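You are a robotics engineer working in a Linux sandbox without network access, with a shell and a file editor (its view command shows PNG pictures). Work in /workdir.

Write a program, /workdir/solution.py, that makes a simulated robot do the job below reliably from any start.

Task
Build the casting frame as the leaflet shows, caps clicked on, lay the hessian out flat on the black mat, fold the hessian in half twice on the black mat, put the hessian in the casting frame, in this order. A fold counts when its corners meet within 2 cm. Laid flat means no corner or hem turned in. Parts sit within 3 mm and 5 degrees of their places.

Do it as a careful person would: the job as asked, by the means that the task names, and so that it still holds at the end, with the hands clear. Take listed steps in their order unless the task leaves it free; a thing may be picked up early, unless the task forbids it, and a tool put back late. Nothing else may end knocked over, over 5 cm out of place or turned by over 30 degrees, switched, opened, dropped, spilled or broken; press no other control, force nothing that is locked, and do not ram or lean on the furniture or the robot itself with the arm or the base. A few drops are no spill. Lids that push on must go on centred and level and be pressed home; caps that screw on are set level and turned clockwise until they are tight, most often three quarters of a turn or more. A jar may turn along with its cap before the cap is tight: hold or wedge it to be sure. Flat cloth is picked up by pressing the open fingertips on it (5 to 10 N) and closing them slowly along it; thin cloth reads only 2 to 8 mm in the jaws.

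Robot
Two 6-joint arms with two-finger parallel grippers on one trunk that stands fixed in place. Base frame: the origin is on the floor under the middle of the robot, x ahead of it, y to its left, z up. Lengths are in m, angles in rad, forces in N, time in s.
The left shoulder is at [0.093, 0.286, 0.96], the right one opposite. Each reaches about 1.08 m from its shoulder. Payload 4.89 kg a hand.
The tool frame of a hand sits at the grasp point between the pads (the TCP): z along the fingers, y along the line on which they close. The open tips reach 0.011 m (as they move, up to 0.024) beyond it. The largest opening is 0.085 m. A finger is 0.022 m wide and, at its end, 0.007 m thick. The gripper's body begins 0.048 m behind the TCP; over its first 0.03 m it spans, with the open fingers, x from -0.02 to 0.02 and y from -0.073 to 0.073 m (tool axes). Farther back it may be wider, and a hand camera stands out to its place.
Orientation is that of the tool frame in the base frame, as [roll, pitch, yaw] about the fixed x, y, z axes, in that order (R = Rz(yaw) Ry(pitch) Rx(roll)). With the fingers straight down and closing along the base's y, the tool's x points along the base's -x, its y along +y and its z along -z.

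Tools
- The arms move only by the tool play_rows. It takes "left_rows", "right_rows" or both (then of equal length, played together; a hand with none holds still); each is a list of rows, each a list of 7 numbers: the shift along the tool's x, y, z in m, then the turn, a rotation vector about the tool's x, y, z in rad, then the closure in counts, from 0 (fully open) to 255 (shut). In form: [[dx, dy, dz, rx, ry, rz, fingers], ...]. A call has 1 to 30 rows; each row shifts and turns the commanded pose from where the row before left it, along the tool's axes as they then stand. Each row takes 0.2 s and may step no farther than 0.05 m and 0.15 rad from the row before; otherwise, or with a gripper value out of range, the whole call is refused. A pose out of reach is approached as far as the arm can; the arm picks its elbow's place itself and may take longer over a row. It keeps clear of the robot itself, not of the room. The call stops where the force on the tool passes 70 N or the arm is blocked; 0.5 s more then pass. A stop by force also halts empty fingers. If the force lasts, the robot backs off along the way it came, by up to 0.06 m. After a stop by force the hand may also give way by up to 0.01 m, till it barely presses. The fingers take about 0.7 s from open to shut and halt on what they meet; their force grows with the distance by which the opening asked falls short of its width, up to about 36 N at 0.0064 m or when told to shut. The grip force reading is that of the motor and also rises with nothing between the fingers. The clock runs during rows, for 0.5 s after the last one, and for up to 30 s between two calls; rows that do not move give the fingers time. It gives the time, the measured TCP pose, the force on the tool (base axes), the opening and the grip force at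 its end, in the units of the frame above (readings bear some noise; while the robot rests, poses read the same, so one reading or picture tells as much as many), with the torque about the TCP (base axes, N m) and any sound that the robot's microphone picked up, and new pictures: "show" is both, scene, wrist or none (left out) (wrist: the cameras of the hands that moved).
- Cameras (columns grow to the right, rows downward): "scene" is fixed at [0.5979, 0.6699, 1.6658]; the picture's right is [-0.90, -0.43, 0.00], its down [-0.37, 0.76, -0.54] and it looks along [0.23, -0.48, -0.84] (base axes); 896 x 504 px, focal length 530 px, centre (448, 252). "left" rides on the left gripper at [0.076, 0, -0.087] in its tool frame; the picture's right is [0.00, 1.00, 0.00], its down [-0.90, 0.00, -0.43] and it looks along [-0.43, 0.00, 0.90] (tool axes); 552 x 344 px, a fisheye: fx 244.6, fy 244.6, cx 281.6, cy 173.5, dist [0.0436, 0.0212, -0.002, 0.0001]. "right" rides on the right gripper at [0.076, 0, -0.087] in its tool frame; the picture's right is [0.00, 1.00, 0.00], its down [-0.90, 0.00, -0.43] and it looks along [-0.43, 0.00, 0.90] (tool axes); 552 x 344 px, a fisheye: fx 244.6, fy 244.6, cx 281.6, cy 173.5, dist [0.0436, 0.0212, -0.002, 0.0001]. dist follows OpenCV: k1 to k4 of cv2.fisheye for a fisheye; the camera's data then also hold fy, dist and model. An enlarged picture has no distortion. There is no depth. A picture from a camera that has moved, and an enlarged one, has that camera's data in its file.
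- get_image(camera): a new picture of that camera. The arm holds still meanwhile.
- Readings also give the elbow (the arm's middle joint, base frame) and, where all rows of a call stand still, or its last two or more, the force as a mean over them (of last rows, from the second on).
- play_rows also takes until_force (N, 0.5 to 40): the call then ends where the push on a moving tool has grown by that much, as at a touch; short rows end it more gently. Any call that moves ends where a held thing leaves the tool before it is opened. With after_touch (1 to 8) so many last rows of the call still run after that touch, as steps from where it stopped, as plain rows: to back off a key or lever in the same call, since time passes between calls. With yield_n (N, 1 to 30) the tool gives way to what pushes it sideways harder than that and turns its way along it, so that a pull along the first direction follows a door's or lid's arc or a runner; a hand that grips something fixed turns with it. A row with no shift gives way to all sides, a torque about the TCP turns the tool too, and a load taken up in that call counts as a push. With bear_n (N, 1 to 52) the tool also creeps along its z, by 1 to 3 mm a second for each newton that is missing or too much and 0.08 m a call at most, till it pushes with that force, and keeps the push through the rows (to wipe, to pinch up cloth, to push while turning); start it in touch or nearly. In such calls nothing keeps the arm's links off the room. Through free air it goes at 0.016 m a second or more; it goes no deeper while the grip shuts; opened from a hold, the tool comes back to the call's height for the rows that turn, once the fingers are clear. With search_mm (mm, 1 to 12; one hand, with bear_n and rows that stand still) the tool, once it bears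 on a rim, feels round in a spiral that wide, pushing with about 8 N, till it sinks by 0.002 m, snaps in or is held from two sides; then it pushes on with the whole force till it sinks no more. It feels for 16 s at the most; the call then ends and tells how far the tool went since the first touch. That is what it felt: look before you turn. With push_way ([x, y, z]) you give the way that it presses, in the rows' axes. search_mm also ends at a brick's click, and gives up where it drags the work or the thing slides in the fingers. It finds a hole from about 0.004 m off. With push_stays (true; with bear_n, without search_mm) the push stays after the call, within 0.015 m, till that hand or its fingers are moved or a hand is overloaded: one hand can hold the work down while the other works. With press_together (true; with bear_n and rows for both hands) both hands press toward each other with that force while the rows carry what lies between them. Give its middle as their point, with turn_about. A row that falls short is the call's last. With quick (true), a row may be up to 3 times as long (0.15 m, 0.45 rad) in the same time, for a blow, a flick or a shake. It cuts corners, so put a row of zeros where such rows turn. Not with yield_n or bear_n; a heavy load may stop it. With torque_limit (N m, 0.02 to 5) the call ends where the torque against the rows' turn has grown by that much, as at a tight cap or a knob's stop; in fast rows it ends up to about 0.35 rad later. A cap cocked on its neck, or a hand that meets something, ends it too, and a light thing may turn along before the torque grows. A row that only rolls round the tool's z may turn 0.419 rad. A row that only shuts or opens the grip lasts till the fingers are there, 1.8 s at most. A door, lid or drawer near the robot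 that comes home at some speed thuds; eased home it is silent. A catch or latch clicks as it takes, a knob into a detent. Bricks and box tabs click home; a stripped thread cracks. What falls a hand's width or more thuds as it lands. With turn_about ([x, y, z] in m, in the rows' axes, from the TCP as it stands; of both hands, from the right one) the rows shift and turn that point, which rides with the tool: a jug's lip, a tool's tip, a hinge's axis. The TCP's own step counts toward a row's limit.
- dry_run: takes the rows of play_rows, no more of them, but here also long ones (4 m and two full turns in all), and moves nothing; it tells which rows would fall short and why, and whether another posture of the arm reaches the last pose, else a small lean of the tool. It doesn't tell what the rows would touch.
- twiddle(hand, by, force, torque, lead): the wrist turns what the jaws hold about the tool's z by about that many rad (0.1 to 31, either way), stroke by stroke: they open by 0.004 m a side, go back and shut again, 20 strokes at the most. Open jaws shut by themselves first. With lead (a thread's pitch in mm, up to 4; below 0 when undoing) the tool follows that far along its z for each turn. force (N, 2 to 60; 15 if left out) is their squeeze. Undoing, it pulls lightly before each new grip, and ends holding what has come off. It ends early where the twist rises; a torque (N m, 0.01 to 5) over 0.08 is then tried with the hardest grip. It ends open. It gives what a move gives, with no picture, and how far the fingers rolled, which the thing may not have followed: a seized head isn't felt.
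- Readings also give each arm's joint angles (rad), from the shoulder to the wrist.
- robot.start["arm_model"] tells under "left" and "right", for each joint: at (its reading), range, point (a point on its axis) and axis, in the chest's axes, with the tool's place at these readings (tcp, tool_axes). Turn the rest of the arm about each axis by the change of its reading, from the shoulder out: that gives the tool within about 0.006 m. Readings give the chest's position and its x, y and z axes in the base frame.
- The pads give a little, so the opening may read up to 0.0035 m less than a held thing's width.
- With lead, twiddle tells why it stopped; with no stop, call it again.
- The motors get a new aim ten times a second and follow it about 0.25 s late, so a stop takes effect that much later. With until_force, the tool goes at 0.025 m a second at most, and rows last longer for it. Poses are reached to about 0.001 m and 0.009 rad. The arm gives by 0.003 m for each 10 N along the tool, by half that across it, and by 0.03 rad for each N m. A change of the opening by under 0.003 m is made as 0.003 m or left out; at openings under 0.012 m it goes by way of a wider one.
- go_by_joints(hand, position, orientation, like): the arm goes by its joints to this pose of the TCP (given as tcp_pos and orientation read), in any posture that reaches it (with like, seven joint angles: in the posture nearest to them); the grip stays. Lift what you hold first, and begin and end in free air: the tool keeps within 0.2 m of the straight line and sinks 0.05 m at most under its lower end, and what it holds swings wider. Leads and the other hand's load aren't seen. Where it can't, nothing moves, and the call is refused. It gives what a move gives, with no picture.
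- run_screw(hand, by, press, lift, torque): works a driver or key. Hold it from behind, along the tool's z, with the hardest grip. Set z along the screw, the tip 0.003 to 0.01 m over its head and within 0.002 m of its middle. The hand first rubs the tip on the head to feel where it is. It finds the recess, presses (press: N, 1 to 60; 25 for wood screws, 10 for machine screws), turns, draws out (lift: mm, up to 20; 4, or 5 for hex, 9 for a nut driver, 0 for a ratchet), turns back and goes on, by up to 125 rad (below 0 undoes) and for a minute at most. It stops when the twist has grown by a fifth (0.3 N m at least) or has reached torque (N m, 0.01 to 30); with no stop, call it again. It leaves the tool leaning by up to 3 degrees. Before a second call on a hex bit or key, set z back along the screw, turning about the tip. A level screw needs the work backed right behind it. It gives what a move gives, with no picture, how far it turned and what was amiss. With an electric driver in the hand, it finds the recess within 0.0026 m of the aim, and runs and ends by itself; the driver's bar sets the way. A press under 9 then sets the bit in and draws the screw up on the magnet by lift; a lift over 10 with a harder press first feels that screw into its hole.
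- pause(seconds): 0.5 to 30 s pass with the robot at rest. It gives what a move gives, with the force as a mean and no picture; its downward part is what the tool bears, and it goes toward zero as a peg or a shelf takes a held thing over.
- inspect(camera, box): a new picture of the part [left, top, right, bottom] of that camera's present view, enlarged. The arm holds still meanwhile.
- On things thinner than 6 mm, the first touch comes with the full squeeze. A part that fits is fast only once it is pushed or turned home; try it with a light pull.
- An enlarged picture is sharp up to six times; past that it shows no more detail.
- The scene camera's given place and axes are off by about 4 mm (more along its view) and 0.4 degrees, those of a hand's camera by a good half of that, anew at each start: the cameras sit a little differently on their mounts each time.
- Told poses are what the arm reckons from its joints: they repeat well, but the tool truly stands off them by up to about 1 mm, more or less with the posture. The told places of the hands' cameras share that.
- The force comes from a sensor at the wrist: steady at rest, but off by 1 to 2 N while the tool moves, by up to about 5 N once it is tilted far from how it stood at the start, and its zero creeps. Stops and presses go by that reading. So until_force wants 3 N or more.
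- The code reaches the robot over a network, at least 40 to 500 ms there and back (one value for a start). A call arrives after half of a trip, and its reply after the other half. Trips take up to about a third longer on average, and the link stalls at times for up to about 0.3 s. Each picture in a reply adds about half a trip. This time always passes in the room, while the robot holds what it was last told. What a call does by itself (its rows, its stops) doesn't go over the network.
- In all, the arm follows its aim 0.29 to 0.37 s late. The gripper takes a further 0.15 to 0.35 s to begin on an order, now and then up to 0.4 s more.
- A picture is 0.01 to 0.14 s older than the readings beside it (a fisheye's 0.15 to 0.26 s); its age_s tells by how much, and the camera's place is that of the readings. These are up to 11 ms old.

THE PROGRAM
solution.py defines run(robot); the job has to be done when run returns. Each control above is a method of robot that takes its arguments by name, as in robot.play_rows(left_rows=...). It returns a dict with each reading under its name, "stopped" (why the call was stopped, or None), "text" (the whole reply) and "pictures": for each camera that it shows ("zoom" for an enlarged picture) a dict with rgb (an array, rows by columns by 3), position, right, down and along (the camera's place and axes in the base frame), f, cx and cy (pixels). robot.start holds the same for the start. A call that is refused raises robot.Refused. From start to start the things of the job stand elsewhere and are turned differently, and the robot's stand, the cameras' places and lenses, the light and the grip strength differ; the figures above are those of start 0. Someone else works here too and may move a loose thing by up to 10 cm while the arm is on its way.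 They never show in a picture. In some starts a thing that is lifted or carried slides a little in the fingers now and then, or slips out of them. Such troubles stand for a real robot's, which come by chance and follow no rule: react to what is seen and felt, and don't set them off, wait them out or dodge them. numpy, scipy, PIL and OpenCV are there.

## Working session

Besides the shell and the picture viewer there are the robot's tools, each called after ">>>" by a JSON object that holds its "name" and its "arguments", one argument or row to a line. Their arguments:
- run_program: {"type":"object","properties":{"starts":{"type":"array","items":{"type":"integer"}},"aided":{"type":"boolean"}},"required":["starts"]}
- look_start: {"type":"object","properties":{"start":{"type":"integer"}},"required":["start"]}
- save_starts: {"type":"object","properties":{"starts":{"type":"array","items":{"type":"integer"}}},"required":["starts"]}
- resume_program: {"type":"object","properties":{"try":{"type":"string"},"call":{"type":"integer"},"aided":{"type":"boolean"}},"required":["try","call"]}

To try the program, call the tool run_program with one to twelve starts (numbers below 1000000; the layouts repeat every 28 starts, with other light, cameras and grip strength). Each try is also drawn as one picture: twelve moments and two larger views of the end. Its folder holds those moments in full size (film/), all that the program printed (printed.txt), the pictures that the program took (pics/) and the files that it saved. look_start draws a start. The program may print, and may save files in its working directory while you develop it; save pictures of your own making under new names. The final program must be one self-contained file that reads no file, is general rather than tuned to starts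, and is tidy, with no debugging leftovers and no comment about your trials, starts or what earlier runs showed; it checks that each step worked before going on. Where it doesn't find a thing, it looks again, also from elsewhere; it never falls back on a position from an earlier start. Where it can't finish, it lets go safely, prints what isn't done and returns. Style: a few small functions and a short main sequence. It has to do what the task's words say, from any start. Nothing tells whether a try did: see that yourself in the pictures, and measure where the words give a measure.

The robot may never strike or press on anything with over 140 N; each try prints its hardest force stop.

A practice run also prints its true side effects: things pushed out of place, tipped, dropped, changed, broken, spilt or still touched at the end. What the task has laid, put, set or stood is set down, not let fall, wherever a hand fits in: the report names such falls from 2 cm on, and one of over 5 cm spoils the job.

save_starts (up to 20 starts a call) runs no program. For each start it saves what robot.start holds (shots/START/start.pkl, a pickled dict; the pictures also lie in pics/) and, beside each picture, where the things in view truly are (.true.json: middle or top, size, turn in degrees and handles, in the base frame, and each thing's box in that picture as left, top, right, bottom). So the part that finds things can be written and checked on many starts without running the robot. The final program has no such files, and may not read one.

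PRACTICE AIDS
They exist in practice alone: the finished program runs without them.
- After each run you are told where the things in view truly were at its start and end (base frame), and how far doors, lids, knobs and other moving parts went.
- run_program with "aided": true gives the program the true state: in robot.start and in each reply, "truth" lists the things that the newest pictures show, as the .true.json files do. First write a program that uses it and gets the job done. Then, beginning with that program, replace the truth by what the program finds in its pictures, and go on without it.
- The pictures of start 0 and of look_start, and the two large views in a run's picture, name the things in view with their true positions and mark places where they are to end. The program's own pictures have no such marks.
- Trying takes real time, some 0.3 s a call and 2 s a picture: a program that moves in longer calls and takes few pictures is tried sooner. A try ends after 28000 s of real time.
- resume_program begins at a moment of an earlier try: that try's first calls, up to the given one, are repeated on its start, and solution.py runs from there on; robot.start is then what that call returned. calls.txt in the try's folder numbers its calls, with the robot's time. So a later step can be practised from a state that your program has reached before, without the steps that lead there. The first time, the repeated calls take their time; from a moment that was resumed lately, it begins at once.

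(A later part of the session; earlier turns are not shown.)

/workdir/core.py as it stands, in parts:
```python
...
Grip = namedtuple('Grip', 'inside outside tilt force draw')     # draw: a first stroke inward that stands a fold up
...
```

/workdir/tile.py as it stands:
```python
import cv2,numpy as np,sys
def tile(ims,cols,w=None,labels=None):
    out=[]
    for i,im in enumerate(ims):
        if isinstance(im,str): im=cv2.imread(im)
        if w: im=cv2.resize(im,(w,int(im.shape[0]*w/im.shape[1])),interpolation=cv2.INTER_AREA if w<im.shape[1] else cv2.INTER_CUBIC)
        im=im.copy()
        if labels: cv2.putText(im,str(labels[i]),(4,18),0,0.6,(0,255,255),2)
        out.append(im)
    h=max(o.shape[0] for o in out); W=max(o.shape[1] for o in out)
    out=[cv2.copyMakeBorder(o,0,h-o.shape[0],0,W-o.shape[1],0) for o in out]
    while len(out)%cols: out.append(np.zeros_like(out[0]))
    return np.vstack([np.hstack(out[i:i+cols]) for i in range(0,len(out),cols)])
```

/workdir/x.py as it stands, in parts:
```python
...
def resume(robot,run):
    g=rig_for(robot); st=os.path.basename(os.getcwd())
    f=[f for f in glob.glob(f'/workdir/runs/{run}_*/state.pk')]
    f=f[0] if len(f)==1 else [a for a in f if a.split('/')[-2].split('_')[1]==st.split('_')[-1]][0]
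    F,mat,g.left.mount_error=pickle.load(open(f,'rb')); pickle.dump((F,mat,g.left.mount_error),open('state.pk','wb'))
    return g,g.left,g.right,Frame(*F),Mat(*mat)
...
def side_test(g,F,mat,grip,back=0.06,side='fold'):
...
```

```bash
cd /workdir; cat src/d_see_cloth.py dev.py x.py drv_cloth.py mk.py lq.sh sh.py sv.py; cat solution.py
```

```text
# ---------------------------------------------------------------- finding the mat and the hessian

HESSIAN = np.array([0.276, 0.254])
MAT = np.array([0.32, 0.37, 0.002])
Mat = namedtuple('Mat', 'near y z edge')            # x of its near side, y of its middle, its top, x of the table's edge


def runs_of(flags, along):
    """The stretches of a line over which flags hold, as (from, to)."""
    ends = np.flatnonzero(np.diff(np.r_[0, flags, 0])).reshape(-1, 2)
    return [(along[a], along[b - 1]) for a, b in ends if b - a > 8]


def see_mat(picture, z):
    """The black mat and the table's edge, told by the green of the table; or None."""
    grid = plane_grid(on_plane(picture, (276, 200), z), 0.26, z, 0.001)
    redness, blueness, _ = cv2.split(sample(picture, shades(picture), grid))
    green = (redness < 0.05) & (redness + blueness < -0.16) & (2 * redness - blueness < 0.2)
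    strips = runs_of(green[:, 160:360].mean(1) > 0.5, grid[:, 0, 0])
    if not strips:
        return None
    edge, near = strips[0]
    beside = (grid[:, 0, 0] > near + 0.01) & (grid[:, 0, 0] < near + 0.15)
    for right, left in runs_of(green[beside].mean(0) < 0.5, grid[0, :, 1]):
        if abs(left - right - MAT[1]) < 0.02:
            return Mat(near, (left + right) / 2, z, edge)
    return None


def see_hessian(picture, low, high, z):
    """The hessian's outline within a box, anticlockwise with a point every mm; or None."""
    grid = plane_grid(np.add(low, high) / 2, np.subtract(high, low).max() / 2, z, 0.0007)
    image = np.nan_to_num(sample(picture, shades(picture), grid))
    redness, blueness, light = cv2.split(image)
    inside = np.all((grid[..., :2] > low) & (grid[..., :2] < high), -1)
    cloth = blobs(cv2.erode(np.uint8(inside & (blueness < -0.33) & (redness > 0.05)), disc(9)), 5000)
    if not cloth:
        return None
    seeds = np.int32(cv2.erode(np.uint8((blueness > -0.2) | (redness < -0.05)), disc(5)) | ~inside)
    cv2.fillPoly(seeds, cloth[:1], 2)
    regions = cv2.watershed(np.uint8(np.clip(np.dstack([light * 45, 128 + 120 * image[..., :2]]), 0, 255)), seeds)
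    pixels = blobs(cv2.morphologyEx(np.uint8(regions != 1), cv2.MORPH_OPEN, disc(3)))[0]
    outline = gaussian_filter1d(grid[pixels[:, 1], pixels[:, 0], :2], 1.5, axis=0, mode='wrap')
    way = np.r_[0, np.cumsum(apart(outline[1:], outline[:-1]))]
    return np.array([np.interp(np.arange(0, way[-1], 0.001), way, part) for part in outline.T]).T


def sharp_corners(outline):
    """The outline's right-angled corners, as (index, bearing into the cloth)."""
    def arms(reach):
        ahead, behind = (np.roll(outline, k, 0) - outline for k in (-reach, reach))
        return bearing(ahead.T), (bearing(behind.T) - bearing(ahead.T)) % 360
    (_, close), (ahead, wide) = arms(10), arms(25)
    tips = (close == minimum_filter1d(close, 41, mode='wrap')) & (close < 130) & (np.abs(wide - 88) < 28)
    return [(i, ahead[i] + wide[i] / 2) for i in np.flatnonzero(tips)]


def quadrangle(outline):
    """Where the four sides' lines meet: near left, near right, far right, far left."""
    centre, _, turn = cv2.minAreaRect(np.float32(outline))
    lines = []
    for facing in nearest(turn, 0, 90) + np.array([90, 180, 270, 0]):
        out, along = (outline - centre) @ heading(facing), (outline - centre) @ heading(facing + 90)
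        side = outline[(out > 0) & (np.abs(along) < 0.75 * along.max())]
        dx, dy, x, y = cv2.fitLine(np.float32(side * 1000), cv2.DIST_L1, 0, 0.01, 0.01).ravel()
        lines.append(np.cross((x / 1000, y / 1000, 1), (dx, dy, 0)))
    meets = np.cross(lines, np.roll(lines, -1, 0))
    return meets[:, :2] / meets[:, 2:]


def extent(corners):
    """A quadrangle's length away from the robot and its width."""
    return apart(corners, np.roll(corners, 1, 0)).reshape(2, 2).mean(0)


def is_oblong(outline, size, slack, rounding):
    """Whether an outline fills an oblong of a size, right into its corners."""
    corners = quadrangle(outline)
    filled = cv2.contourArea(np.float32(outline)) / cv2.contourArea(np.float32(corners))
    blunt = apart(outline[:, None], corners).min(0).max()
    misfit = np.abs(np.sort(extent(corners)) - np.sort(size)).max()
    note('oblong', corners, extent(corners), filled, blunt, misfit)
    return misfit < slack and blunt < rounding and abs(filled - 1) < 0.04
"""development hooks: logging, saving of pictures, truth"""
import sys,pickle,time,os
sys.path.insert(0,'/workdir')
import numpy as np, core
from core import *
np.set_printoptions(precision=4,suppress=True,linewidth=200)
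T0=time.time()
class D: n=0; calls=0; truth=None; rig=None; log=open('log.txt','w'); quiet=()
def fmt(a):
    if isinstance(a,Hand): return f"{a.name[0].upper()}{np.round(a.pose[:3],4)}{np.round(a.pose[3:],1)} F{a.read('force')} T{a.read('ft_torque')} w={a.width}"
    if isinstance(a,(float,np.floating)): return '%.4f'%a
    return str(a).replace('\n','')
def note(*a):
    s=f'[{D.calls} p{D.n} {time.time()-T0:.0f}s] '+' '.join(map(fmt,a)); D.log.write(s+'\n'); D.log.flush()
core.note=note
class Spy:
    def __init__(s,r): s.r=r; s.start=r.start; s.Refused=r.Refused
    def __getattr__(s,k):
        f=getattr(s.r,k)
        def call(**kw):
            rep=f(**kw); D.calls+=1
            if rep.get('truth'): D.truth=rep['truth']
            if k in('inspect','get_image'):
                D.n+=1; p=dict(list(rep['pictures'].values())[0]); p['truth']=rep.get('truth'); p['cam']=kw['camera']
                if D.rig: p['read']={k:v for k,v in D.rig.state.items() if k not in('pictures','text','arm_model','truth')}; p['err']=getattr(D.rig,kw['camera']).mount_error.copy() if kw['camera']!='scene' else None
                pickle.dump(p,open('p%03d.pkl'%D.n,'wb'))
            else:
                ex={a:v for a,v in rep.items() if 'joints allow' not in a and not a.startswith(('left_','right_','chest','time_s','text','pictures','truth')) and v is not None and 'as much as was asked' not in str(v)}
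                if ex: note('   *',str(ex)[:300])
            return rep
        return call
def rig_for(robot):
    D.rig=Rig(Spy(robot)); return D.rig
def truth(name): return [t for t in D.truth or [] if t['name']==name]
def scene(rig,P=(0.785,-0.015,0.78),r=100):
    if not hasattr(D,'sc'): D.sc=rig.robot.r.get_image(camera='scene')['pictures']['scene']; D.calls+=1
    u,v=project(D.sc,P); return rig.robot.inspect(camera='scene',box=[int(b) for b in (max(0,u-r),max(0,v-r),min(895,u+r),min(503,v+r))])
core.truth=truth
def diag_truth():
    t=truth('hessian')
    if not t: return None
    c=np.array(t[0]['own_corners']); return np.linalg.norm(c[0]-c[2])-np.linalg.norm(c[1]-c[3])
core.diag_truth=diag_truth
def gp(tag):
    t=truth('hessian')
    if t:
        c=np.array(t[0]['own_corners'])
        note('GAPS',tag,' '.join(f'{i}{j}:{int(1000*np.linalg.norm(c[i]-c[j]))}' for i,j in itertools.combinations(range(4),2) if np.linalg.norm(c[i]-c[j])<0.08),'c',np.round(c*1000).astype(int).tolist(),t[0]['lies_open'],t[0]['top_z'])
core.gp=gp
def G(g,t): g.robot.get_image(camera='scene'); gp(t)
core.G=G
from dev import *
TOUCH=0.7665
def hes(g=None):
    if g is not None: g.robot.get_image(camera='scene')
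    return truth('hessian')[0]
def C(g=None): return np.array(hes(g)['own_corners'])
def rep(g,tag,fresh=False):
    h=hes(g if fresh else None); print(tag,h['own_corners'],h['lies_open'],h['top_z'])
def pinch(h,p,yaw,w,F=6,jaw=0.003):
    h.go((pose(p,0.82,yaw),w),pose(p,0.774,yaw)); h.feel(pose(p,0.75,yaw),4)
    z=h.pose[2]; h.grip(0,jaw=jaw,bear_n=F); print('pinch',h.name,'z %.4f %.4f'%(z,h.pose[2]),'w',h.width)
def near(h): return h.look(70,205)
def top(g):
    L,R=g.left,g.right
    g.move({L:shifted(L.pose,(0,0,0.06)),R:shifted(R.pose,(0,0,0.06))},{L:pose((0.62,0.3),0.95,L.pose[3]),R:(pose((0.75,-0.02),0.98,0),OPEN)},still=2)
    return R.look(135,150)
def arc(a,b,peak,n=10):
    legs=[]
    for s in np.linspace(0,1,n+1)[1:]:
        k=0.25*(1-np.cos(np.pi*s))+0.5*s
        legs.append({h:shifted(a[h]+(b[h]-a[h])*k,(0,0,peak*np.sin(np.pi*s))) for h in a})
    return legs
def pinch(h,p,yaw,w,F=6,jaw=0.003,lift=0.012):
    h.go((pose(p,0.80,yaw),w),pose(p,0.774,yaw),still=1); h.feel(pose(p,0.75,yaw),4)
    z=h.pose[2]; ok=h.go((None,0),still=2,jaw=jaw,bear_n=F); w0=h.width
    if not ok: h.go((None,0),still=2)
    h.go(shifted(h.pose,(0,0,lift)),step=0.006,still=1)
    print('pinch',h.name,'z %.4f'%z,'w',w0,h.width,ok); return h.width>0.0008
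def cpinch(h,tip,az,yaw,din=0.034,dout=0.002,F=8,anchor=1,lift=0.004,jaw=0.003):
    u=heading(az); w=din+dout; p=np.array(tip[:2])+u*(din-w/2)
    h.go((pose(p,0.80,yaw),w),pose(p,0.774,yaw),still=1); h.feel(pose(p,0.75,yaw),4)
    z=h.pose[2]; ok=h.go((shifted(h.pose,u*w/2*anchor),0),still=2,jaw=jaw,bear_n=F); w0=h.width
    if not ok: h.go((None,0),still=2)
    h.go(shifted(h.pose,(0,0,lift)),step=0.006,still=1)
    print('pinch',h.name,'z %.4f'%z,'w',w0,h.width,ok,h.pose[:3]); return h.width>0.0008
def cpinch(h,tip,az,yaw,din=0.034,dout=0.002,F=8,anchor=1,lift=0.004,jaw=0.003,tilt=0,z0=0.80):
    u=heading(az); w=din+dout; ln=tilt*u; p=np.array(tip[:2])+u*(din-w/2-TIP*np.radians(tilt))
    h.go((pose(p,z0,yaw,ln),w),pose(p,0.778,yaw,ln),still=1); h.feel(pose(p,0.75,yaw,ln),4)
    z=h.pose[2]; ok=h.go((shifted(h.pose,u*w/2*anchor),0),still=2,jaw=jaw,bear_n=F); w0=h.width
    if not ok: h.go((None,0),still=2)
    h.go(shifted(h.pose,(0,0,lift)),step=0.006,still=1)
    print('pinch',h.name,'z %.4f'%z,'w',w0,h.width,ok,h.pose[:3]); return h.width>0.0008
def mpinch(g,spots,w=0.05,F=8,jaw=0.003):
    g.move({h:(pose(p,0.82,y),w) for h,(p,y) in spots.items()},{h:pose(p,0.774,y) for h,(p,y) in spots.items()},still=1)
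    for h,(p,y) in spots.items(): h.feel(pose(p,0.75,y),4)
    ok=g.move({h:(None,0) for h in spots},jaw=jaw,still=2,bear_n=F)
    if not ok: g.move({h:(None,0) for h in spots},still=2)
    print('pinch',[(h.width,h.pose[:3]) for h in spots],ok)
def W(g,x,z,w,lean=0,yc=-0.015,yl=-135,yr=-45):
    return {g.left:pose((x,yc+w/2),z,yl,(lean,0)),g.right:pose((x,yc-w/2),z,yr,(lean,0))}
def sides(c): return np.round(np.linalg.norm(c-np.roll(c,-1,0),axis=1),3)
def rep(g,tag,fresh=False):
    h=hes(g if fresh else None); print(tag,h['own_corners'],h['lies_open'],h['top_z'],sides(np.array(h['own_corners'])))
def gaps(g):
    c=C(); print('  gaps',[(f'{i}{j}',int(1000*np.linalg.norm(c[i]-c[j]))) for i,j in itertools.combinations(range(4),2)])
def diag(c): return np.round([np.linalg.norm(c[0]-c[2]),np.linalg.norm(c[1]-c[3])],4)
def fold1(g,c,bias=0.0,w=0.05,F=8,inset=0.025,look=True):
    L,R=g.left,g.right
    a,b=(c[0]+c[3])[:2]/2,(c[1]+c[2])[:2]/2; u=unit(a-b); yaw=bearing(u); v=heading(yaw-90)
    mpinch(g,{L:(a-inset*u+bias*v,yaw-180),R:(b+inset*u+bias*v,yaw-180)},w=w,F=F); near(L); d=C()-c; print('moved',d[:,0])
    s={L:L.pose,R:R.pose}
    at=lambda d,z,lean=0:{h:pose(s[h][:2]+d*v,z,s[h][3],-lean*v) for h in s}
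    g.move(at(0,0.90),at(0.08,0.905),step=0.015,still=2)
    g.move(at(0.07,0.88),at(0.02,0.84,-10),at(-0.03,0.80,-25),at(-0.05,0.775,-35),at(-0.06,0.773,-35),step=0.015,still=1)
    g.move({h:(None,0.025) for h in s},still=2)
    g.move(at(-0.09,0.80,-35)); top(g); rep(g,'fold1'); c=C(); print('  e1',(c[0]-c[3])*1000,(c[1]-c[2])*1000)
def steps(g,h,tip,az,yaw,din,dout,tilt,F=8,n=4,d=0.009):
    u=heading(az); w=din+dout; ln=tilt*u; p=np.array(tip[:2])+u*(din-w/2-TIP*np.radians(tilt))
    h.go((pose(p,0.82,yaw,ln),w),pose(p,0.782,yaw,ln),still=1); h.feel(pose(p,0.75,yaw,ln),4); h.go(None,still=2,bear_n=F); near(h); print('touch',h.pose[2],h.read('ft_torque'))
    for k in range(n):
        dd=d if k<n-1 else h.opening
        h.go((shifted(h.pose,u*dd/2),h.opening-dd),jaw=0.003,bear_n=F); near(h); print(h.width,h.pose[2],h.read('force'),h.read('ft_torque'),C()[:,1:].ravel())
def foldx(g,c,w=0.05,F=8,inset=0.028,bias=0):
    L,R=g.left,g.right
    a,b=(c[2]+c[3])[:2]/2,(c[0]+c[1])[:2]/2; u=unit(b-a); yaw=bearing(u); v=heading(yaw+90)
    g.move({L:pose((0.62,0.05),0.86,0),R:pose((0.86,-0.1),0.86,0)})
    mpinch(g,{L:(a+inset*u+bias*v,yaw),R:(b-inset*u+bias*v,yaw)},w=w,F=F); d=C(g)-c; print('moved',d[:,1])
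    s={L:L.pose,R:R.pose}
    at=lambda d,z,lean=0:{h:pose(s[h][:2]+d*v,z,s[h][3],lean*v) for h in s}
    g.move(at(0,0.89),at(0.08,0.895),step=0.015,still=2); rep(g,'hang',True)
    g.move(at(0.07,0.875),at(0.02,0.835,10),at(-0.03,0.797,25),at(-0.05,0.775,35),at(-0.06,0.773,35),step=0.015,still=1); print('calls',D.calls)
    g.move({h:(None,0.025) for h in s},still=2)
    g.move(at(-0.09,0.80,35),at(-0.09,0.86,0)); over(g); rep(g,'fold1'); c=C(); print('  e1',(c[0]-c[1])*1000,(c[3]-c[2])*1000)
def over(g):
    L,R=g.left,g.right
    g.move({L:pose((0.60,0.3),0.95,0),R:(pose((0.73,-0.02),0.98,0),OPEN)},still=2); return R.look(135,150)
EDGE=0.59; Z=0.743
def tipat(x,y,z,lean,yaw=-90):
    return backed(pose((x,y),z,yaw,(lean,0)),TIP)
def facegrip(g,h,y,lean=72,z=Z,yaw=-90):
    at=tipat(EDGE-0.006,y,z,lean,yaw)
    h.go((pose((0.50,y),0.87,yaw,(40,0)),0.06),backed(at,0.06),still=1); h.look(110,170)
    h.go(at,step=0.015,still=1); h.look(110,170); h.grip(0,jaw=0.008); h.look(110,170); print('face',h.width,h.read('force'))
def pose_of(p,tool,yaw0):
    lean = heading(bearing(tool[:, 2])) * np.degrees(np.arccos(np.clip(-tool[2, 2], -1, 1)))
    return np.array([*p,nearest(-bearing(axes([0,0,0,0,*lean]).T@tool[:,0]),yaw0,360),*lean])
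def pair(g,mid,z,span,lean,turn=0,splay=12):
    out={}
    for h in (g.left,g.right):
        tool=spin(turn)@Rotation.from_euler('xy',(-h.side*splay,-lean),degrees=True).as_matrix()@axes(pose((0,0),0,-90*h.side))
        tip=np.r_[np.array(mid)+h.side*span/2*heading(turn+90),z]
        out[h]=pose_of(tip-TIP*tool[:,2],tool,turn-90*h.side)
    return out
def opened(P,w): return {h:(p,w) for h,p in P.items()}
def facegrip2(g,y,span,lean=68):
    L,R=g.left,g.right
    at=pair(g,(EDGE-0.007,y),Z,span,lean)
    g.move(opened(pair(g,(0.52,y),0.87,span+0.1,40),0.06),{h:backed(p,0.05) for h,p in at.items()},still=1)
    print(g.move(at,step=0.015,still=1)); L.look(110,170); g.move({h:(None,0) for h in at},jaw=0.008,still=2); L.look(110,170); print('face',L.width,R.width,L.read('force'),R.read('force'),L.pose,R.pose)
import glob
def resume(robot,run):
    g=rig_for(robot); st=os.path.basename(os.getcwd())
    f=[f for f in glob.glob(f'/workdir/runs/{run}_*/state.pk')]
    f=f[0] if len(f)==1 else [a for a in f if a.split('/')[-2].split('_')[1]==st.split('_')[-1]][0]
    F,mat,g.left.mount_error=pickle.load(open(f,'rb')); pickle.dump((F,mat,g.left.mount_error),open('state.pk','wb'))
    return g,g.left,g.right,Frame(*F),Mat(*mat)
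def gaps(g,tag=''):
    c=C(); print(tag,'gaps',' '.join(f'{i}{j}:{int(1000*np.linalg.norm(c[i]-c[j]))}' for i,j in itertools.combinations(range(4),2)),'rel',np.round((c-c[1])*1000).astype(int).tolist())
def side_view(R,x=0.735,y=-0.19):
    R.go((pose((0.70,-0.25),0.9,90,(0,40)),OPEN),pose((x,y),0.775,90,(0,50)),still=2)
def sv(R): return R.rig.robot.inspect(camera="right",box=[170,150,330,230])
def G(g,t): g.robot.get_image(camera='scene'); gp(t)
def flip(g,mat,corners,path,back,rel,span_cut=0.036,hands=None,length=0.276,dy=0.005,shift=0):
    rig=g; near, far = corners[:2].mean(0), corners[2:].mean(0); hands=hands or (rig.left, rig.right)
    span, start = (extent(corners)[1] - span_cut)*(len(hands)-1), np.array((mat.edge - 0.008, near[1]+shift))
    def S(*a):
        if len(hands)==2: return side_by_side(rig,*a)
        return {hands[0]:backed(pose(a[0],a[1],-90*hands[0].side,(a[3],0)),TIP)}
    around = S(start + (0.013, 0), mat.z - 0.003, span, 68)
    rig.move({hand: (at, 0.05) for hand, at in S(start - (0.06, 0), mat.z + 0.13, span + 0.1, 40).items()},
             {hand: backed(at, 0.055) for hand, at in around.items()}, still=1)
    rig.move(around, step=0.015, still=1)
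    rig.move({hand: (at, 0.002) for hand, at in S(start, mat.z + 0.001, span, 68).items()}, dict.fromkeys(hands, (None, 0)), jaw=0.006, still=2)
    note('faces', *hands); G(g,'gripped')
    end = far - (start[0] - far[0] + length + back, -dy-shift)
    carry(rig, *[S(start + part * (end - start), mat.z + z, span, lean) for part, z, lean in path], step=0.012); G(g,'over')
    rig.move({hand: (shifted(hand.pose, (0.008, 0)), 0.016) for hand in hands}, still=2)
    rig.move({hand: shifted(hand.pose, rel) for hand in hands}, step=0.006, still=1); G(g,'released')
    rig.move(S(far, mat.z + 0.1, span + 0.06, 0))
    o=survey(rig, mat, far - (0.065, 0), 0.19); gp('fold2'); return quadrangle(o)
def side_test(g,F,mat,grip,back=0.06,side='fold'):
    L=g.left
    c=quadrangle(survey(g,mat,np.array((0.78,-0.04)),0.19)); gp('start')
    a,b=(c[2],c[1]) if side=='fold' else (c[3],c[0])
    p=a+back*unit(b-a); inward=bearing(a-b)+(90 if side=='fold' else -90); yaw=nearest(inward-90,0)
    L.go(pose(p, mat.z + 0.14, yaw))
    pinch_edge(L,mat,p,inward,yaw,grip); G(g,'pinched'); L.look(80,190)
    w=heading(inward); s=L.pose
    L.go(shifted(s,(*0.015*w,0.05)),shifted(s,(*0.05*w,0.11)),shifted(s,(*0.06*w,0.2)),step=0.015,still=2); G(g,'hang'); note('hang',L)
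    y1=yaw-nearest(inward,0,360)
    def held(x,h): return {L: pose(on_frame(F, x, 0, 0), F.table + INLAY_TOP + TIP + h, F.yaw + y1)}
    carry(g, held(0.07, 0.17), step=0.02, still=3); G(g,'over')
    carry(g, *[held(x, h) for x, h in ((0.07, 0.09), (0.05, 0.078), (0.02, 0.064), (-0.005, 0.044),(-0.022, 0.024), (-0.03, 0.012))], step=0.012)
    L.feel(held(-0.03, -0.005)[L]); note('touch',L); G(g,'touch')
    L.go((shifted(L.pose, (-0.02, 0, 0.002)), 0.04), still=2,jaw=0.006); G(g,'open')
    L.go(shifted(L.pose, (0, 0, 0.1)), step=0.015)
    L.go((camera_over(np.r_[F.centre, mat.z], mat.z + 0.2, 0), OPEN), still=2); L.look(130,130); gp('end')
import sys; sys.path.insert(0,'/workdir')
from x import *
def run(robot):
    g=rig_for(robot); L,R=g.left,g.right
    park(R); F=find_frame(L); mat=find_mat(g,F.table)
    pickle.dump((tuple(F),tuple(mat),L.mount_error),open('state.pk','wb'))
    try:
        c=lay_out(g,mat); gp('flat'); n=HESSIAN[np.abs(HESSIAN-extent(c)[0]).argmin()]
        c=fold_lengthwise(g,mat,c); gp('fold1')
        c=fold_across(g,mat,c,n)
        c=slide_to_edge(g,mat,c)
        put_in_frame(g,mat,c,F,1-2*(int(os.getcwd()[-1])%2)); gp('frame')
    except (Slipped,Stuck) as e:
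        import traceback; note('FAIL',repr(e),traceback.format_exc()[-300:]); gp('fail')
import glob
open('/workdir/core.py','w').write(''.join(open(f).read() for f in sorted(glob.glob('/workdir/src/*.py'))))
#!/bin/bash
./lg.sh $1 "$2" 400 | sed -E 's/F\[[^]]*\] T\[[^]]*\]//g; s/^\[([0-9]*) (p[0-9]*) [0-9]*s\]/\1 \2/' | cut -c1-${3:-150}
import sys,pickle,glob,os
from tile import *
d=sorted(glob.glob('runs/*'))
run=[x for x in d if os.path.basename(x).startswith(sys.argv[1])][-1]
cols=int(sys.argv[2]); w=int(sys.argv[3]); names=sys.argv[4:]
fs=[]
for n in names: fs+=sorted(glob.glob(f'{run}/{n}.pkl'),key=os.path.getmtime)
ims=[pickle.load(open(f,'rb'))['rgb'][...,::-1] for f in fs]
cv2.imwrite('v/a.jpg',tile(ims,cols,w,[os.path.basename(f)[:-4] for f in fs]))
import sys,pickle,glob,cv2,numpy as np
ims=[]
for r in sys.argv[2:]:
  for f in sorted(glob.glob(f'runs/{r}*/p*.pkl')):
    p=pickle.load(open(f,'rb')); im=p['rgb']
    if p['cam']=='right':
        h,w=im.shape[:2]; im=im[h//2-w//4:h//2+w//4]
        im=cv2.resize(np.uint8(255*(im[::-1,::-1,::-1]/255.)**0.7),(480,240),interpolation=cv2.INTER_AREA); cv2.putText(im,f[5:8]+f[-9:-4],(330,230),0,0.6,(0,255,0)); ims.append(im)
n=int(sys.argv[1])
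while len(ims)%n: ims.append(ims[0]*0)
cv2.imwrite('v/a.jpg',np.vstack([np.hstack(ims[i:i+n]) for i in range(0,len(ims),n)]))
import sys; sys.path.insert(0,'/workdir')
from x import *
def run(robot):
    g,L,R,F,mat=resume(robot,'069')
    side_test(g,F,mat,Grip(0.048,0.008,4,7,0))
```

View /workdir/start0/pics/000_scene.png

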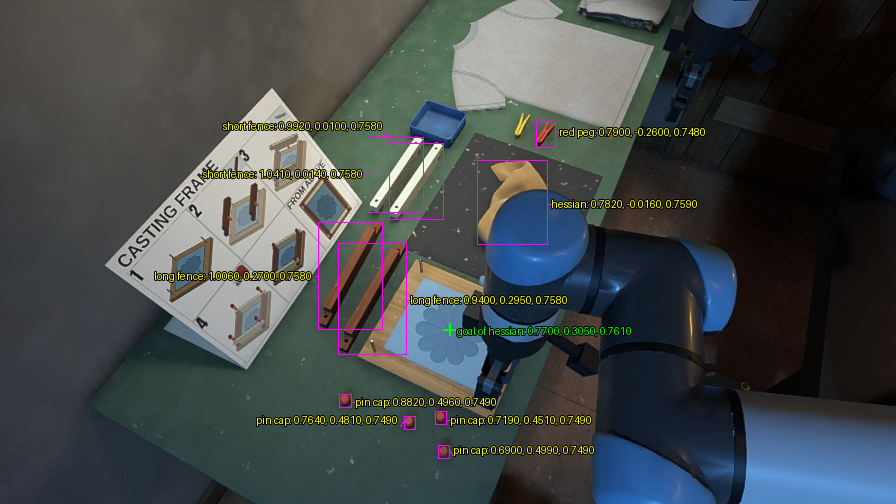

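```bash
cd /workdir; cat > solution.py <<'E'
import sys; sys.path.insert(0,'/workdir')
from x import *
def run(robot):
    g,L,R,F,mat=resume(robot,'069')
    side_test(g,F,mat,Grip(0.021,0.014,4,6,0.0),back=0.045,side='hem')
E
cat lg.sh; cat outl.py | head -30; ls runs | tail -8
```

```text
#!/bin/bash
# lg.sh run pattern [width]
for d in runs/$1*; do echo == $d; grep -E "$2" $d/log.txt | sed 's/array//g; s/np.float64//g; s/  */ /g; s/\[ /[/g; s/ \]/]/g; s/, / /g' | cut -c1-${3:-200}; done
import sys,pickle,glob,cv2,numpy as np
sys.path.insert(0,'/workdir')
import core
from core import *
from ortho import ortho
core.note=print
np.set_printoptions(precision=4,suppress=True,linewidth=200)
c=eval(sys.argv[1]); half=float(sys.argv[2]); ims=[]; cell=half/250
mat=Mat(0.625,-0.015,0.742,0.591)
for a in sys.argv[3:]:
    r,n=a.split(':')
    for d in sorted(glob.glob(f'runs/{r}*')):
        fs=sorted(glob.glob(d+'/p*.pkl')); f=fs[int(n)-1 if int(n)>0 else int(n)]
        p=pickle.load(open(f,'rb'))
        if p.get('err') is not None: p=remounted(p,p['err'])
        im=ortho(p,c,half,cell=cell)
        o=see_hessian(p,(mat.edge - 0.08, mat.y - 0.23), (mat.near + 0.38, mat.y + 0.195),0.743)
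        px=lambda q:(int(round((c[1]+half-q[1])/cell)),int(round((c[0]+half-q[0])/cell)))
        if o is not None:
            for q in o[::3]: cv2.circle(im,px(q),0,(255,255,0),-1)
            for i,a in sharp_corners(o): cv2.line(im,px(o[i]),px(o[i]+0.02*heading(a)),(255,0,255),1)
        cv2.putText(im,d[5:]+f[-9:-4],(150,495),0,0.5,(0,255,0)); ims.append(im)
while len(ims)>3 and len(ims)%3: ims.append(ims[0]*0)
cv2.imwrite('v/a.jpg',np.vstack([np.hstack(ims[i:i+3]) for i in range(0,len(ims),3)]))
068_start53
069_start48
069_start49
069_start50
069_start51
069_start52
069_start53
070_start49
```

>>> {"name": "resume_program", "arguments": {
  "try": "069_start48",
  "call": 90,
  "aided": true
}}

```text
start 48: the program ran to its end; ended at 278 s after 21 calls; force stops 0; side effects: none; picture: runs/071_start48/film.png
truly, at the start (base frame, m): long fence middle [0.943, 0.307, 0.758], turned -85.0 degrees; short fence middle [0.982, 0.033, 0.758], turned -92.0 degrees; long fence middle [1.016, 0.297, 0.758], turned -94.0 degrees; short fence middle [1.03, 0.02, 0.758], turned -90.0 degrees; pin cap middle [0.726, 0.473, 0.749], turned -5.0 degrees; pin cap middle [0.664, 0.466, 0.749], turned -34.0 degrees; pin cap middle [0.803, 0.48, 0.749], turned -33.0 degrees; pin cap middle [0.958, 0.467, 0.749], turned -16.0 degrees; hessian middle [0.782, -0.016, 0.759], its own corners [[0.764, 0.093, 0.743], [0.796, -0.004, 0.743], [0.867, -0.114, 0.743], [0.679, -0.031, 0.743]], 35% lying open; black mat top [0.785, -0.015, 0.742], turned -90.0 degrees; casting frame top [0.77, 0.305, 0.761], turned -90.0 degrees; red peg middle [0.79, -0.26, 0.748], turned -95.0 degrees
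truly, at the end (base frame, m): long fence middle [0.943, 0.307, 0.758], turned -85.0 degrees; short fence middle [0.982, 0.033, 0.758], turned -92.0 degrees; long fence middle [1.016, 0.297, 0.758], turned -94.0 degrees; short fence middle [1.03, 0.02, 0.758], turned -90.0 degrees; pin cap middle [0.726, 0.473, 0.749], turned -5.0 degrees; pin cap middle [0.664, 0.466, 0.749], turned -34.0 degrees; pin cap middle [0.803, 0.48, 0.749], turned -33.0 degrees; pin cap middle [0.958, 0.467, 0.749], turned -16.0 degrees; hessian middle [0.795, 0.262, 0.77], its own corners [[0.881, 0.198, 0.76], [0.878, 0.202, 0.759], [0.748, 0.353, 0.762], [0.79, 0.358, 0.762]], 33% lying open; black mat top [0.785, -0.015, 0.742], turned -90.0 degrees; casting frame top [0.77, 0.305, 0.761], turned -90.0 degrees; red peg middle [0.79, -0.26, 0.748], turned -95.0 degrees; yellow peg middle [0.85, -0.26, 0.748], turned -86.0 degrees; grey t-shirt middle [0.894, -0.53, 0.742], its own corners (two of the hem, then the upper outer ends) [[0.634, -0.712, 0.742], [0.634, -0.348, 0.743], [1.021, -0.255, 0.743], [1.021, -0.805, 0.743]], the middle of its top edge [1.118, -0.53, 0.742], 100% lying open; casting frame leaflet middle [1.172, 0.236, 0.873], turned -86.0 degrees
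```

```bash
cd /workdir; ./lq.sh 071 'GAPS|pinch|hang' 200; python3 sh.py 071 3 450 p001 p003 p008 p009
```

```text
== runs/071_start48
2 p1 GAPS start 01:3 02:10 03:4 12:13 13:6 23:9 c [[847 25 744] [848 22 743] [841 29 752] [849 27 747]] 0.2800 0.7590
7 p1 pinch L[0.8069 0.0099 0.7751][-0. 0.1 -4.1]  w=0.0036
8 p2 GAPS pinched 01:6 02:15 03:10 12:21 13:13 23:13 c [[847 20 749] [848 22 743] [840 11 760] [847 10 748]] 0.2700 0.7620
11 p4 GAPS hang 01:8 23:8 c [[873 10 763] [867 14 759] [841 -54 949] [849 -50 949]] 0.1500 0.9590
11 p4 hang L[0.8069 -0.0493 0.9716][-0. -0. -4.]  w=0.0019
13 p5 GAPS over 01:5 23:47 c [[882 191 763] [879 195 763] [844 338 929] [832 340 883]] 0.2000 0.9400
16 p6 GAPS touch 01:5 23:44 c [[881 201 760] [877 204 759] [728 333 765] [769 351 766]] 0.3000 0.8060
18 p7 GAPS open 01:5 23:41 c [[881 198 760] [878 202 759] [737 342 762] [777 351 762]] 0.3100 0.8020
21 p8 GAPS end 01:5 23:42 c [[881 198 760] [878 202 759] [748 353 762] [790 358 762]] 0.3300 0.7990
```

View /workdir/v/a.jpg

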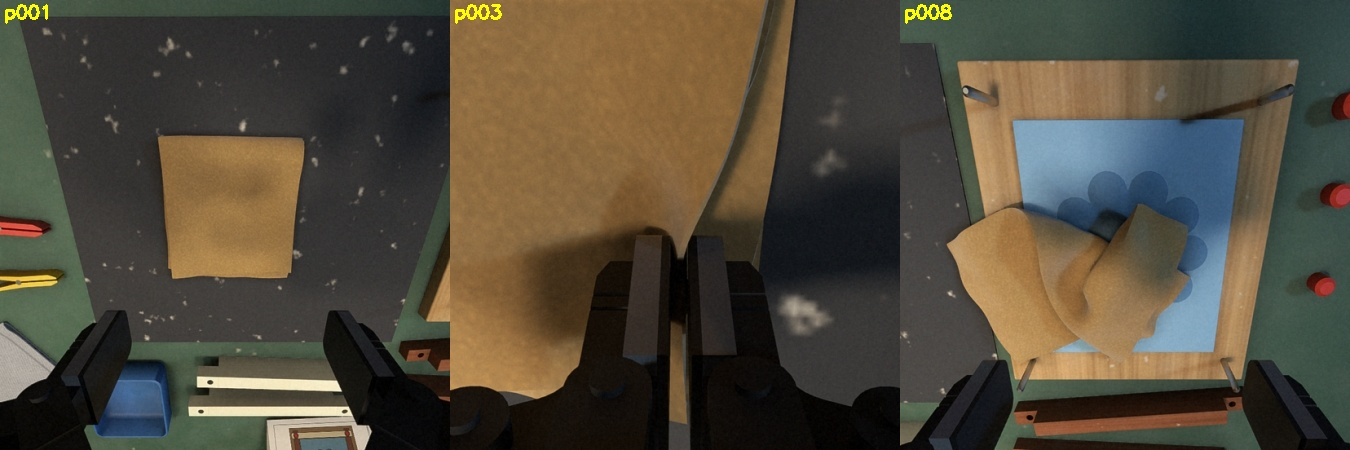

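```bash
cd /workdir; ./lq.sh 06[5-9] 'GAPS (flat|fold1|fold2|released|frame|fail)' 175 | sed -E 's/^[0-9]+ p[0-9]+ GAPS //'
```

```text
== runs/065_start47
released 01:3 02:15 03:9 12:17 13:11 23:5 c [[839 26 744] [842 24 743] [837 31 758] [839 29 753]] 0.2600 0.7730
fold2 01:3 02:15 03:9 12:17 13:11 23:5 c [[839 26 744] [842 24 743] [837 31 758] [839 29 753]] 0.2600 0.7730
== runs/066_start47
released 01:3 02:18 03:15 12:20 13:17 23:3 c [[840 25 744] [843 23 743] [832 22 760] [835 23 759]] 0.2500 0.7750
fold2 01:3 02:18 03:15 12:20 13:17 23:3 c [[840 25 744] [843 23 743] [832 22 760] [835 23 759]] 0.2500 0.7750
== runs/067_start47
released 01:2 02:12 03:8 12:14 13:10 23:4 c [[697 20 745] [695 20 743] [695 18 757] [697 18 753]] 0.2600 0.7600
== runs/068_start48
flat c [[909 88 743] [920 -167 743] [645 -178 743] [632 77 743]] 1.0000 0.7480
fold1 01:2 23:5 c [[845 25 744] [846 23 743] [574 28 730] [570 28 734]] 0.5300 0.7490
fold2 01:3 02:12 03:12 12:13 13:12 23:6 c [[838 28 744] [840 26 743] [839 25 756] [845 25 754]] 0.2700 0.7730
frame 01:4 02:28 03:4 12:32 13:6 23:26 c [[703 358 766] [700 355 766] [731 364 763] [706 355 764]] 0.2700 0.7810
== runs/068_start49
flat c [[913 85 743] [917 -173 743] [641 -176 746] [636 81 743]] 1.0000 0.7480
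fold1 01:2 23:6 c [[847 24 745] [847 23 743] [576 28 730] [572 27 735]] 0.5100 0.7490
fold2 01:2 02:15 03:11 12:17 13:13 23:5 c [[847 25 745] [847 23 743] [835 28 755] [839 28 752]] 0.2700 0.7590
fail 01:2 02:46 03:59 12:46 13:58 23:43 c [[687 358 762] [687 357 764] [733 366 762] [735 323 762]] 0.2800 0.7890
== runs/068_start50
flat c [[907 106 743] [917 -149 743] [640 -159 743] [630 96 743]] 1.0000 0.7480
fold1 01:2 23:12 c [[847 23 745] [845 23 743] [573 20 728] [571 29 736]] 0.5200 0.7550
fold2 01:1 02:12 03:9 12:13 13:10 23:6 c [[841 24 744] [842 23 743] [841 20 756] [844 25 753]] 0.2700 0.7600
fail 12:69 c [[640 200 764] [694 343 762] [759 367 762] [747 283 762]] 0.3100 0.8160
== runs/068_start51
flat c [[903 108 743] [913 -147 743] [639 -156 743] [626 98 743]] 1.0000 0.7480
fold1 01:2 23:2 c [[847 22 744] [848 20 743] [574 29 733] [572 29 735]] 0.5300 0.7500
fold2 01:3 02:11 03:8 12:13 13:9 23:5 c [[842 20 744] [844 18 743] [839 20 755] [843 20 752]] 0.2600 0.7730
fail 01:12 02:34 03:31 12:43 13:39 23:7 c [[705 362 762] [697 353 763] [739 366 762] [736 360 765]] 0.2700 0.7910
== runs/068_start52
flat c [[905 107 743] [913 -148 743] [636 -156 743] [628 97 744]] 1.0000 0.7480
fold1 01:3 23:7 c [[847 25 745] [845 24 743] [573 28 730] [570 29 737]] 0.5300 0.7500
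fold2 01:3 02:13 03:12 12:14 13:13 23:5 c [[839 29 745] [839 26 743] [843 25 757] [847 26 754]] 0.2800 0.7620
frame 01:10 02:42 03:17 12:45 13:12 23:36 c [[707 368 763] [704 358 763] [749 365 762] [715 352 762]] 0.2600 0.7860
== runs/068_start53
flat c [[910 95 743] [919 -162 743] [644 -169 745] [634 84 744]] 1.0000 0.7490
fold1 01:2 23:5 c [[845 25 745] [845 23 743] [575 28 729] [572 27 733]] 0.5200 0.7500
fold2 01:3 02:12 03:8 12:14 13:9 23:7 c [[840 26 744] [842 24 743] [834 26 755] [841 26 752]] 0.2600 0.7590
fail 01:17 02:32 03:14 12:47 13:28 23:19 c [[732 372 764] [717 364 763] [764 370 762] [745 366 762]] 0.2100 0.8160
== runs/069_start48
flat c [[902 92 743] [919 -162 743] [643 -179 743] [627 74 743]] 1.0000 0.7500
fold1 01:2 23:3 c [[848 24 744] [848 22 743] [574 29 731] [572 29 734]] 0.5200 0.7510
fold2 01:3 02:10 03:4 12:13 13:6 23:9 c [[847 25 744] [848 22 743] [841 29 752] [849 27 747]] 0.2800 0.7590
released 01:2 02:9 03:5 12:11 13:7 23:5 c [[572 -28 728] [574 -28 728] [565 -27 735] [568 -25 731]] 0.2600 0.7560
frame 01:11 02:16 03:11 12:27 13:22 23:7 c [[838 370 769] [827 370 771] [854 369 764] [849 373 767]] 0.2800 0.7820
== runs/069_start49
flat c [[912 85 743] [917 -170 743] [642 -174 747] [636 81 743]] 1.0000 0.7500
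fold1 01:2 23:3 c [[847 20 744] [848 18 743] [575 28 731] [573 27 733]] 0.5200 0.7510
fold2 01:3 02:11 03:8 12:14 13:10 23:6 c [[843 21 744] [845 18 743] [838 25 754] [844 24 752]] 0.2600 0.7750
released 01:2 02:32 03:12 12:33 13:13 23:29 c [[573 -35 730] [575 -36 730] [550 -58 727] [565 -35 739]] 0.2800 0.7620
fail 01:5 03:61 13:58 23:31 c [[700 384 763] [700 379 762] [625 331 759] [651 347 767]] 0.3100 0.7960
== runs/069_start50
flat c [[906 101 743] [908 -156 743] [632 -155 749] [628 96 743]] 1.0000 0.7490
fold1 01:2 23:12 c [[845 24 751] [845 23 749] [574 25 729] [569 26 740]] 0.5300 0.7510
fold2 01:3 02:11 03:6 12:12 13:7 23:5 c [[841 26 746] [843 24 745] [842 24 757] [843 26 752]] 0.2500 0.7730
released 01:3 02:34 03:12 12:34 13:12 23:23 c [[570 -36 737] [571 -39 735] [548 -62 745] [562 -43 743]] 0.2600 0.7750
fail 01:5 02:39 03:12 12:40 13:15 23:26 c [[845 364 767] [841 361 769] [873 337 762] [855 357 763]] 0.2800 0.7880
== runs/069_start51
flat c [[902 108 743] [911 -147 743] [637 -157 743] [624 97 743]] 1.0000 0.7480
fold1 01:2 23:3 c [[849 21 745] [848 20 743] [576 29 732] [573 29 734]] 0.5200 0.7500
fold2 01:2 02:11 03:11 12:12 13:11 23:7 c [[846 23 744] [847 21 743] [846 20 755] [853 19 752]] 0.2500 0.7630
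released 01:2 02:17 03:13 12:17 13:14 23:6 c [[576 -28 733] [578 -29 733] [573 -28 750] [575 -23 746]] 0.2600 0.7560
frame 01:3 02:11 03:10 12:12 13:12 23:6 c [[699 368 764] [701 367 762] [704 367 774] [704 373 772]] 0.2700 0.7810
== runs/069_start52
flat c [[911 84 743] [911 -172 743] [636 -168 750] [633 85 746]] 1.0000 0.7500
fold1 01:2 23:7 c [[847 24 745] [846 23 743] [577 30 728] [572 31 733]] 0.5200 0.7500
fold2 01:1 02:10 03:7 12:12 13:8 23:8 c [[840 23 744] [841 22 743] [836 25 754] [843 26 750]] 0.2600 0.7590
released 01:2 02:15 03:12 12:17 13:14 23:6 c [[574 -24 733] [576 -24 732] [568 -24 747] [567 -20 742]] 0.2600 0.7580
frame 01:3 02:10 03:9 12:13 13:13 23:5 c [[838 371 767] [835 370 769] [847 369 762] [847 374 764]] 0.2800 0.7840
== runs/069_start53
flat c [[909 94 743] [926 -161 743] [651 -178 743] [633 78 743]] 1.0000 0.7490
fold1 01:2 23:1 c [[845 24 744] [845 22 743] [572 29 731] [571 28 732]] 0.5200 0.7490
fold2 01:2 02:11 03:10 12:13 13:12 23:4 c [[838 22 744] [839 20 743] [838 25 755] [842 26 753]] 0.2600 0.7600
released 01:2 02:19 03:17 12:20 13:18 23:3 c [[576 -24 730] [578 -24 730] [567 -22 747] [567 -20 744]] 0.2600 0.7590
frame 01:2 02:11 03:9 12:13 13:10 23:4 c [[693 369 764] [695 369 762] [695 370 775] [694 373 772]] 0.2700 0.7810
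```

```bash
cd /workdir; ./lq.sh 069 'GAPS (fold2|pinched|dragged|released|gripped|hang|down|frame|fail)|pinch L|faces' 175 | sed -E 's/^([0-9]+) p[0-9]+ /\1 /; s/GAPS //' | awk '/^==/{p=0; print} /fold2/{p=1} p'
```

```text
== runs/069_start48
90 fold2 01:3 02:10 03:4 12:13 13:6 23:9 c [[847 25 744] [848 22 743] [841 29 752] [849 27 747]] 0.2800 0.7590
96 pinch L[0.7326 -0.036 0.771][-91.1 4.1 -0.1]  w=0.0048
97 pinched 01:3 02:7 03:4 12:9 13:5 23:5 c [[847 25 744] [848 22 743] [848 27 751] [851 26 746]] 0.2400 0.7660
99 dragged 01:3 02:13 03:8 12:15 13:10 23:5 c [[573 -24 731] [576 -24 731] [566 -22 742] [568 -20 737]] 0.2500 0.7660
104 released 01:2 02:9 03:5 12:11 13:7 23:5 c [[572 -28 728] [574 -28 728] [565 -27 735] [568 -25 731]] 0.2600 0.7560
107 faces L[0.5599 -0.0897 0.7521][-90.3 67.9 -0.2]  w=0.0149
108 gripped 01:2 02:17 03:15 12:20 13:17 23:3 c [[562 -31 738] [564 -32 736] [559 -28 755] [559 -26 752]] 0.2700 0.7580
111 hang 01:9 02:22 03:16 12:28 13:21 23:9 c [[690 370 971] [688 368 962] [711 372 979] [705 376 973]] 0.0800 0.9830
113 down 01:7 02:17 03:12 12:21 13:16 23:6 c [[818 370 793] [815 368 786] [835 370 794] [830 373 792]] 0.2400 0.8070
117 frame 01:11 02:16 03:11 12:27 13:22 23:7 c [[838 370 769] [827 370 771] [854 369 764] [849 373 767]] 0.2800 0.7820
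== runs/069_start49
90 fold2 01:3 02:11 03:8 12:14 13:10 23:6 c [[843 21 744] [845 18 743] [838 25 754] [844 24 752]] 0.2600 0.7750
96 pinch L[0.7371 -0.0435 0.7722][-97.8 3.9 -0.4]  w=0.0044
97 pinched 01:3 02:13 03:9 12:14 13:11 23:7 c [[848 21 744] [846 19 743] [843 27 755] [849 24 753]] 0.2200 0.7820
99 dragged 01:3 02:33 03:16 12:35 13:18 23:27 c [[571 -35 733] [574 -35 732] [549 -58 742] [565 -36 748]] 0.2500 0.7780
104 released 01:2 02:32 03:12 12:33 13:13 23:29 c [[573 -35 730] [575 -36 730] [550 -58 727] [565 -35 739]] 0.2800 0.7620
107 faces L[0.5608 -0.0999 0.7526][-89.6 67.9 0.3]  w=0.0107
108 gripped 01:5 02:24 03:6 12:19 13:11 23:28 c [[569 -40 732] [573 -43 730] [581 -61 730] [563 -40 735]] 0.2400 0.7630
111 hang 01:6 02:23 03:14 12:18 13:16 23:27 c [[829 374 954] [826 369 952] [828 351 951] [830 372 968]] 0.0900 0.9760
113 down 01:6 02:21 03:14 12:17 13:19 23:26 c [[707 369 772] [706 365 767] [711 348 769] [703 367 786]] 0.2400 0.7960
117 fail 01:5 03:61 13:58 23:31 c [[700 384 763] [700 379 762] [625 331 759] [651 347 767]] 0.3100 0.7960
== runs/069_start50
133 fold2 01:3 02:11 03:6 12:12 13:7 23:5 c [[841 26 746] [843 24 745] [842 24 757] [843 26 752]] 0.2500 0.7730
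139 pinch L[0.74 -0.0387 0.7719][-95.5 3.8 -0.5]  w=0.0044
140 pinched 01:2 02:14 03:8 12:15 13:9 23:8 c [[846 27 744] [847 25 743] [844 29 758] [849 26 752]] 0.2200 0.7830
142 dragged 01:2 02:33 03:12 12:34 13:13 23:21 c [[571 -32 740] [573 -33 739] [552 -57 751] [564 -39 747]] 0.2400 0.7790
147 released 01:3 02:34 03:12 12:34 13:12 23:23 c [[570 -36 737] [571 -39 735] [548 -62 745] [562 -43 743]] 0.2600 0.7750
150 faces L[0.5635 -0.0891 0.7545][-90. 68.3 0.]  w=0.0041
151 gripped 01:4 02:35 03:16 12:34 13:17 23:22 c [[566 -36 748] [567 -40 746] [551 -61 768] [563 -43 763]] 0.2600 0.7770
154 hang 01:4 02:33 03:15 12:34 13:16 23:20 c [[703 365 974] [701 362 971] [711 339 994] [712 356 982]] 0.0800 0.9940
156 down 01:4 02:35 03:17 12:34 13:17 23:23 c [[826 364 794] [823 361 793] [841 336 809] [839 353 793]] 0.2300 0.8130
160 fail 01:5 02:39 03:12 12:40 13:15 23:26 c [[845 364 767] [841 361 769] [873 337 762] [855 357 763]] 0.2800 0.7880
== runs/069_start51
90 fold2 01:2 02:11 03:11 12:12 13:11 23:7 c [[846 23 744] [847 21 743] [846 20 755] [853 19 752]] 0.2500 0.7630
96 pinch L[0.7351 -0.0351 0.7712][-92.5 4.1 -0.2]  w=0.0048
97 pinched 01:3 02:11 03:12 12:12 13:13 23:6 c [[848 23 745] [847 21 743] [851 19 755] [857 18 752]] 0.2400 0.7680
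99 dragged 01:3 02:15 03:13 12:16 13:14 23:6 c [[576 -24 737] [579 -25 736] [576 -25 752] [577 -19 749]] 0.2400 0.7660
104 released 01:2 02:17 03:13 12:17 13:14 23:6 c [[576 -28 733] [578 -29 733] [573 -28 750] [575 -23 746]] 0.2600 0.7560
107 faces L[0.5612 -0.0852 0.7534][-89.8 68. 0.2]  w=0.0048
108 gripped 01:3 02:15 03:11 12:16 13:13 23:7 c [[568 -28 743] [570 -30 742] [572 -28 758] [572 -23 753]] 0.2700 0.7580
111 hang 01:3 02:27 03:23 12:28 13:24 23:8 c [[831 367 969] [830 365 966] [858 364 969] [854 370 965]] 0.0800 0.9780
113 down 01:2 02:28 03:22 12:28 13:22 23:9 c [[705 365 780] [706 364 778] [729 364 795] [723 370 792]] 0.2400 0.7950
117 frame 01:3 02:11 03:10 12:12 13:12 23:6 c [[699 368 764] [701 367 762] [704 367 774] [704 373 772]] 0.2700 0.7810
== runs/069_start52
90 fold2 01:1 02:10 03:7 12:12 13:8 23:8 c [[840 23 744] [841 22 743] [836 25 754] [843 26 750]] 0.2600 0.7590
96 pinch L[0.7284 -0.035 0.7719][-90.1 4. -0.1]  w=0.0041
97 pinched 01:2 02:10 03:8 12:11 13:10 23:7 c [[841 24 744] [841 22 743] [841 24 754] [847 26 750]] 0.2400 0.7690
99 dragged 01:1 02:15 03:11 12:16 13:13 23:7 c [[576 -18 736] [577 -18 735] [572 -19 751] [571 -14 746]] 0.2500 0.7710
104 released 01:2 02:15 03:12 12:17 13:14 23:6 c [[574 -24 733] [576 -24 732] [568 -24 747] [567 -20 742]] 0.2600 0.7580
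107 faces L[0.5621 -0.0831 0.7539][-89.7 68.5 -0.3]  w=0.0041
108 gripped 01:3 02:17 03:13 12:19 13:15 23:7 c [[568 -24 742] [569 -26 740] [568 -24 759] [565 -20 754]] 0.2600 0.7590
111 hang 01:3 02:26 03:23 12:28 13:25 23:6 c [[694 371 969] [692 370 967] [720 365 972] [717 371 972]] 0.0700 0.9790
113 down 01:2 02:16 03:13 12:18 13:15 23:6 c [[821 370 788] [819 369 789] [837 367 784] [834 372 787]] 0.2400 0.8010
117 frame 01:3 02:10 03:9 12:13 13:13 23:5 c [[838 371 767] [835 370 769] [847 369 762] [847 374 764]] 0.2800 0.7840
== runs/069_start53
90 fold2 01:2 02:11 03:10 12:13 13:12 23:4 c [[838 22 744] [839 20 743] [838 25 755] [842 26 753]] 0.2600 0.7600
96 pinch L[0.7276 -0.0358 0.7713][-89.3 4.2 0.5]  w=0.0048
97 pinched 01:2 02:12 03:11 12:13 13:11 23:5 c [[839 23 744] [840 21 743] [844 25 755] [847 26 751]] 0.2400 0.7670
99 dragged 01:2 02:17 03:14 12:17 13:15 23:5 c [[576 -20 735] [578 -19 735] [570 -18 751] [569 -15 747]] 0.2600 0.7670
104 released 01:2 02:19 03:17 12:20 13:18 23:3 c [[576 -24 730] [578 -24 730] [567 -22 747] [567 -20 744]] 0.2600 0.7590
107 faces L[0.5605 -0.0814 0.7533][-89.4 68.7 0.4]  w=0.0045
108 gripped 01:3 02:22 03:14 12:24 13:17 23:9 c [[567 -24 742] [569 -25 740] [567 -24 764] [565 -20 756]] 0.2600 0.7640
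111 hang 01:1 02:27 03:26 12:29 13:27 23:4 c [[831 367 968] [830 367 967] [858 365 975] [857 368 972]] 0.0700 0.9790
113 down 01:2 02:31 03:27 12:33 13:28 23:6 c [[706 364 781] [705 365 779] [731 367 800] [726 371 798]] 0.2500 0.8000
117 frame 01:2 02:11 03:9 12:13 13:10 23:4 c [[693 369 764] [695 369 762] [695 370 775] [694 373 772]] 0.2700 0.7810
```

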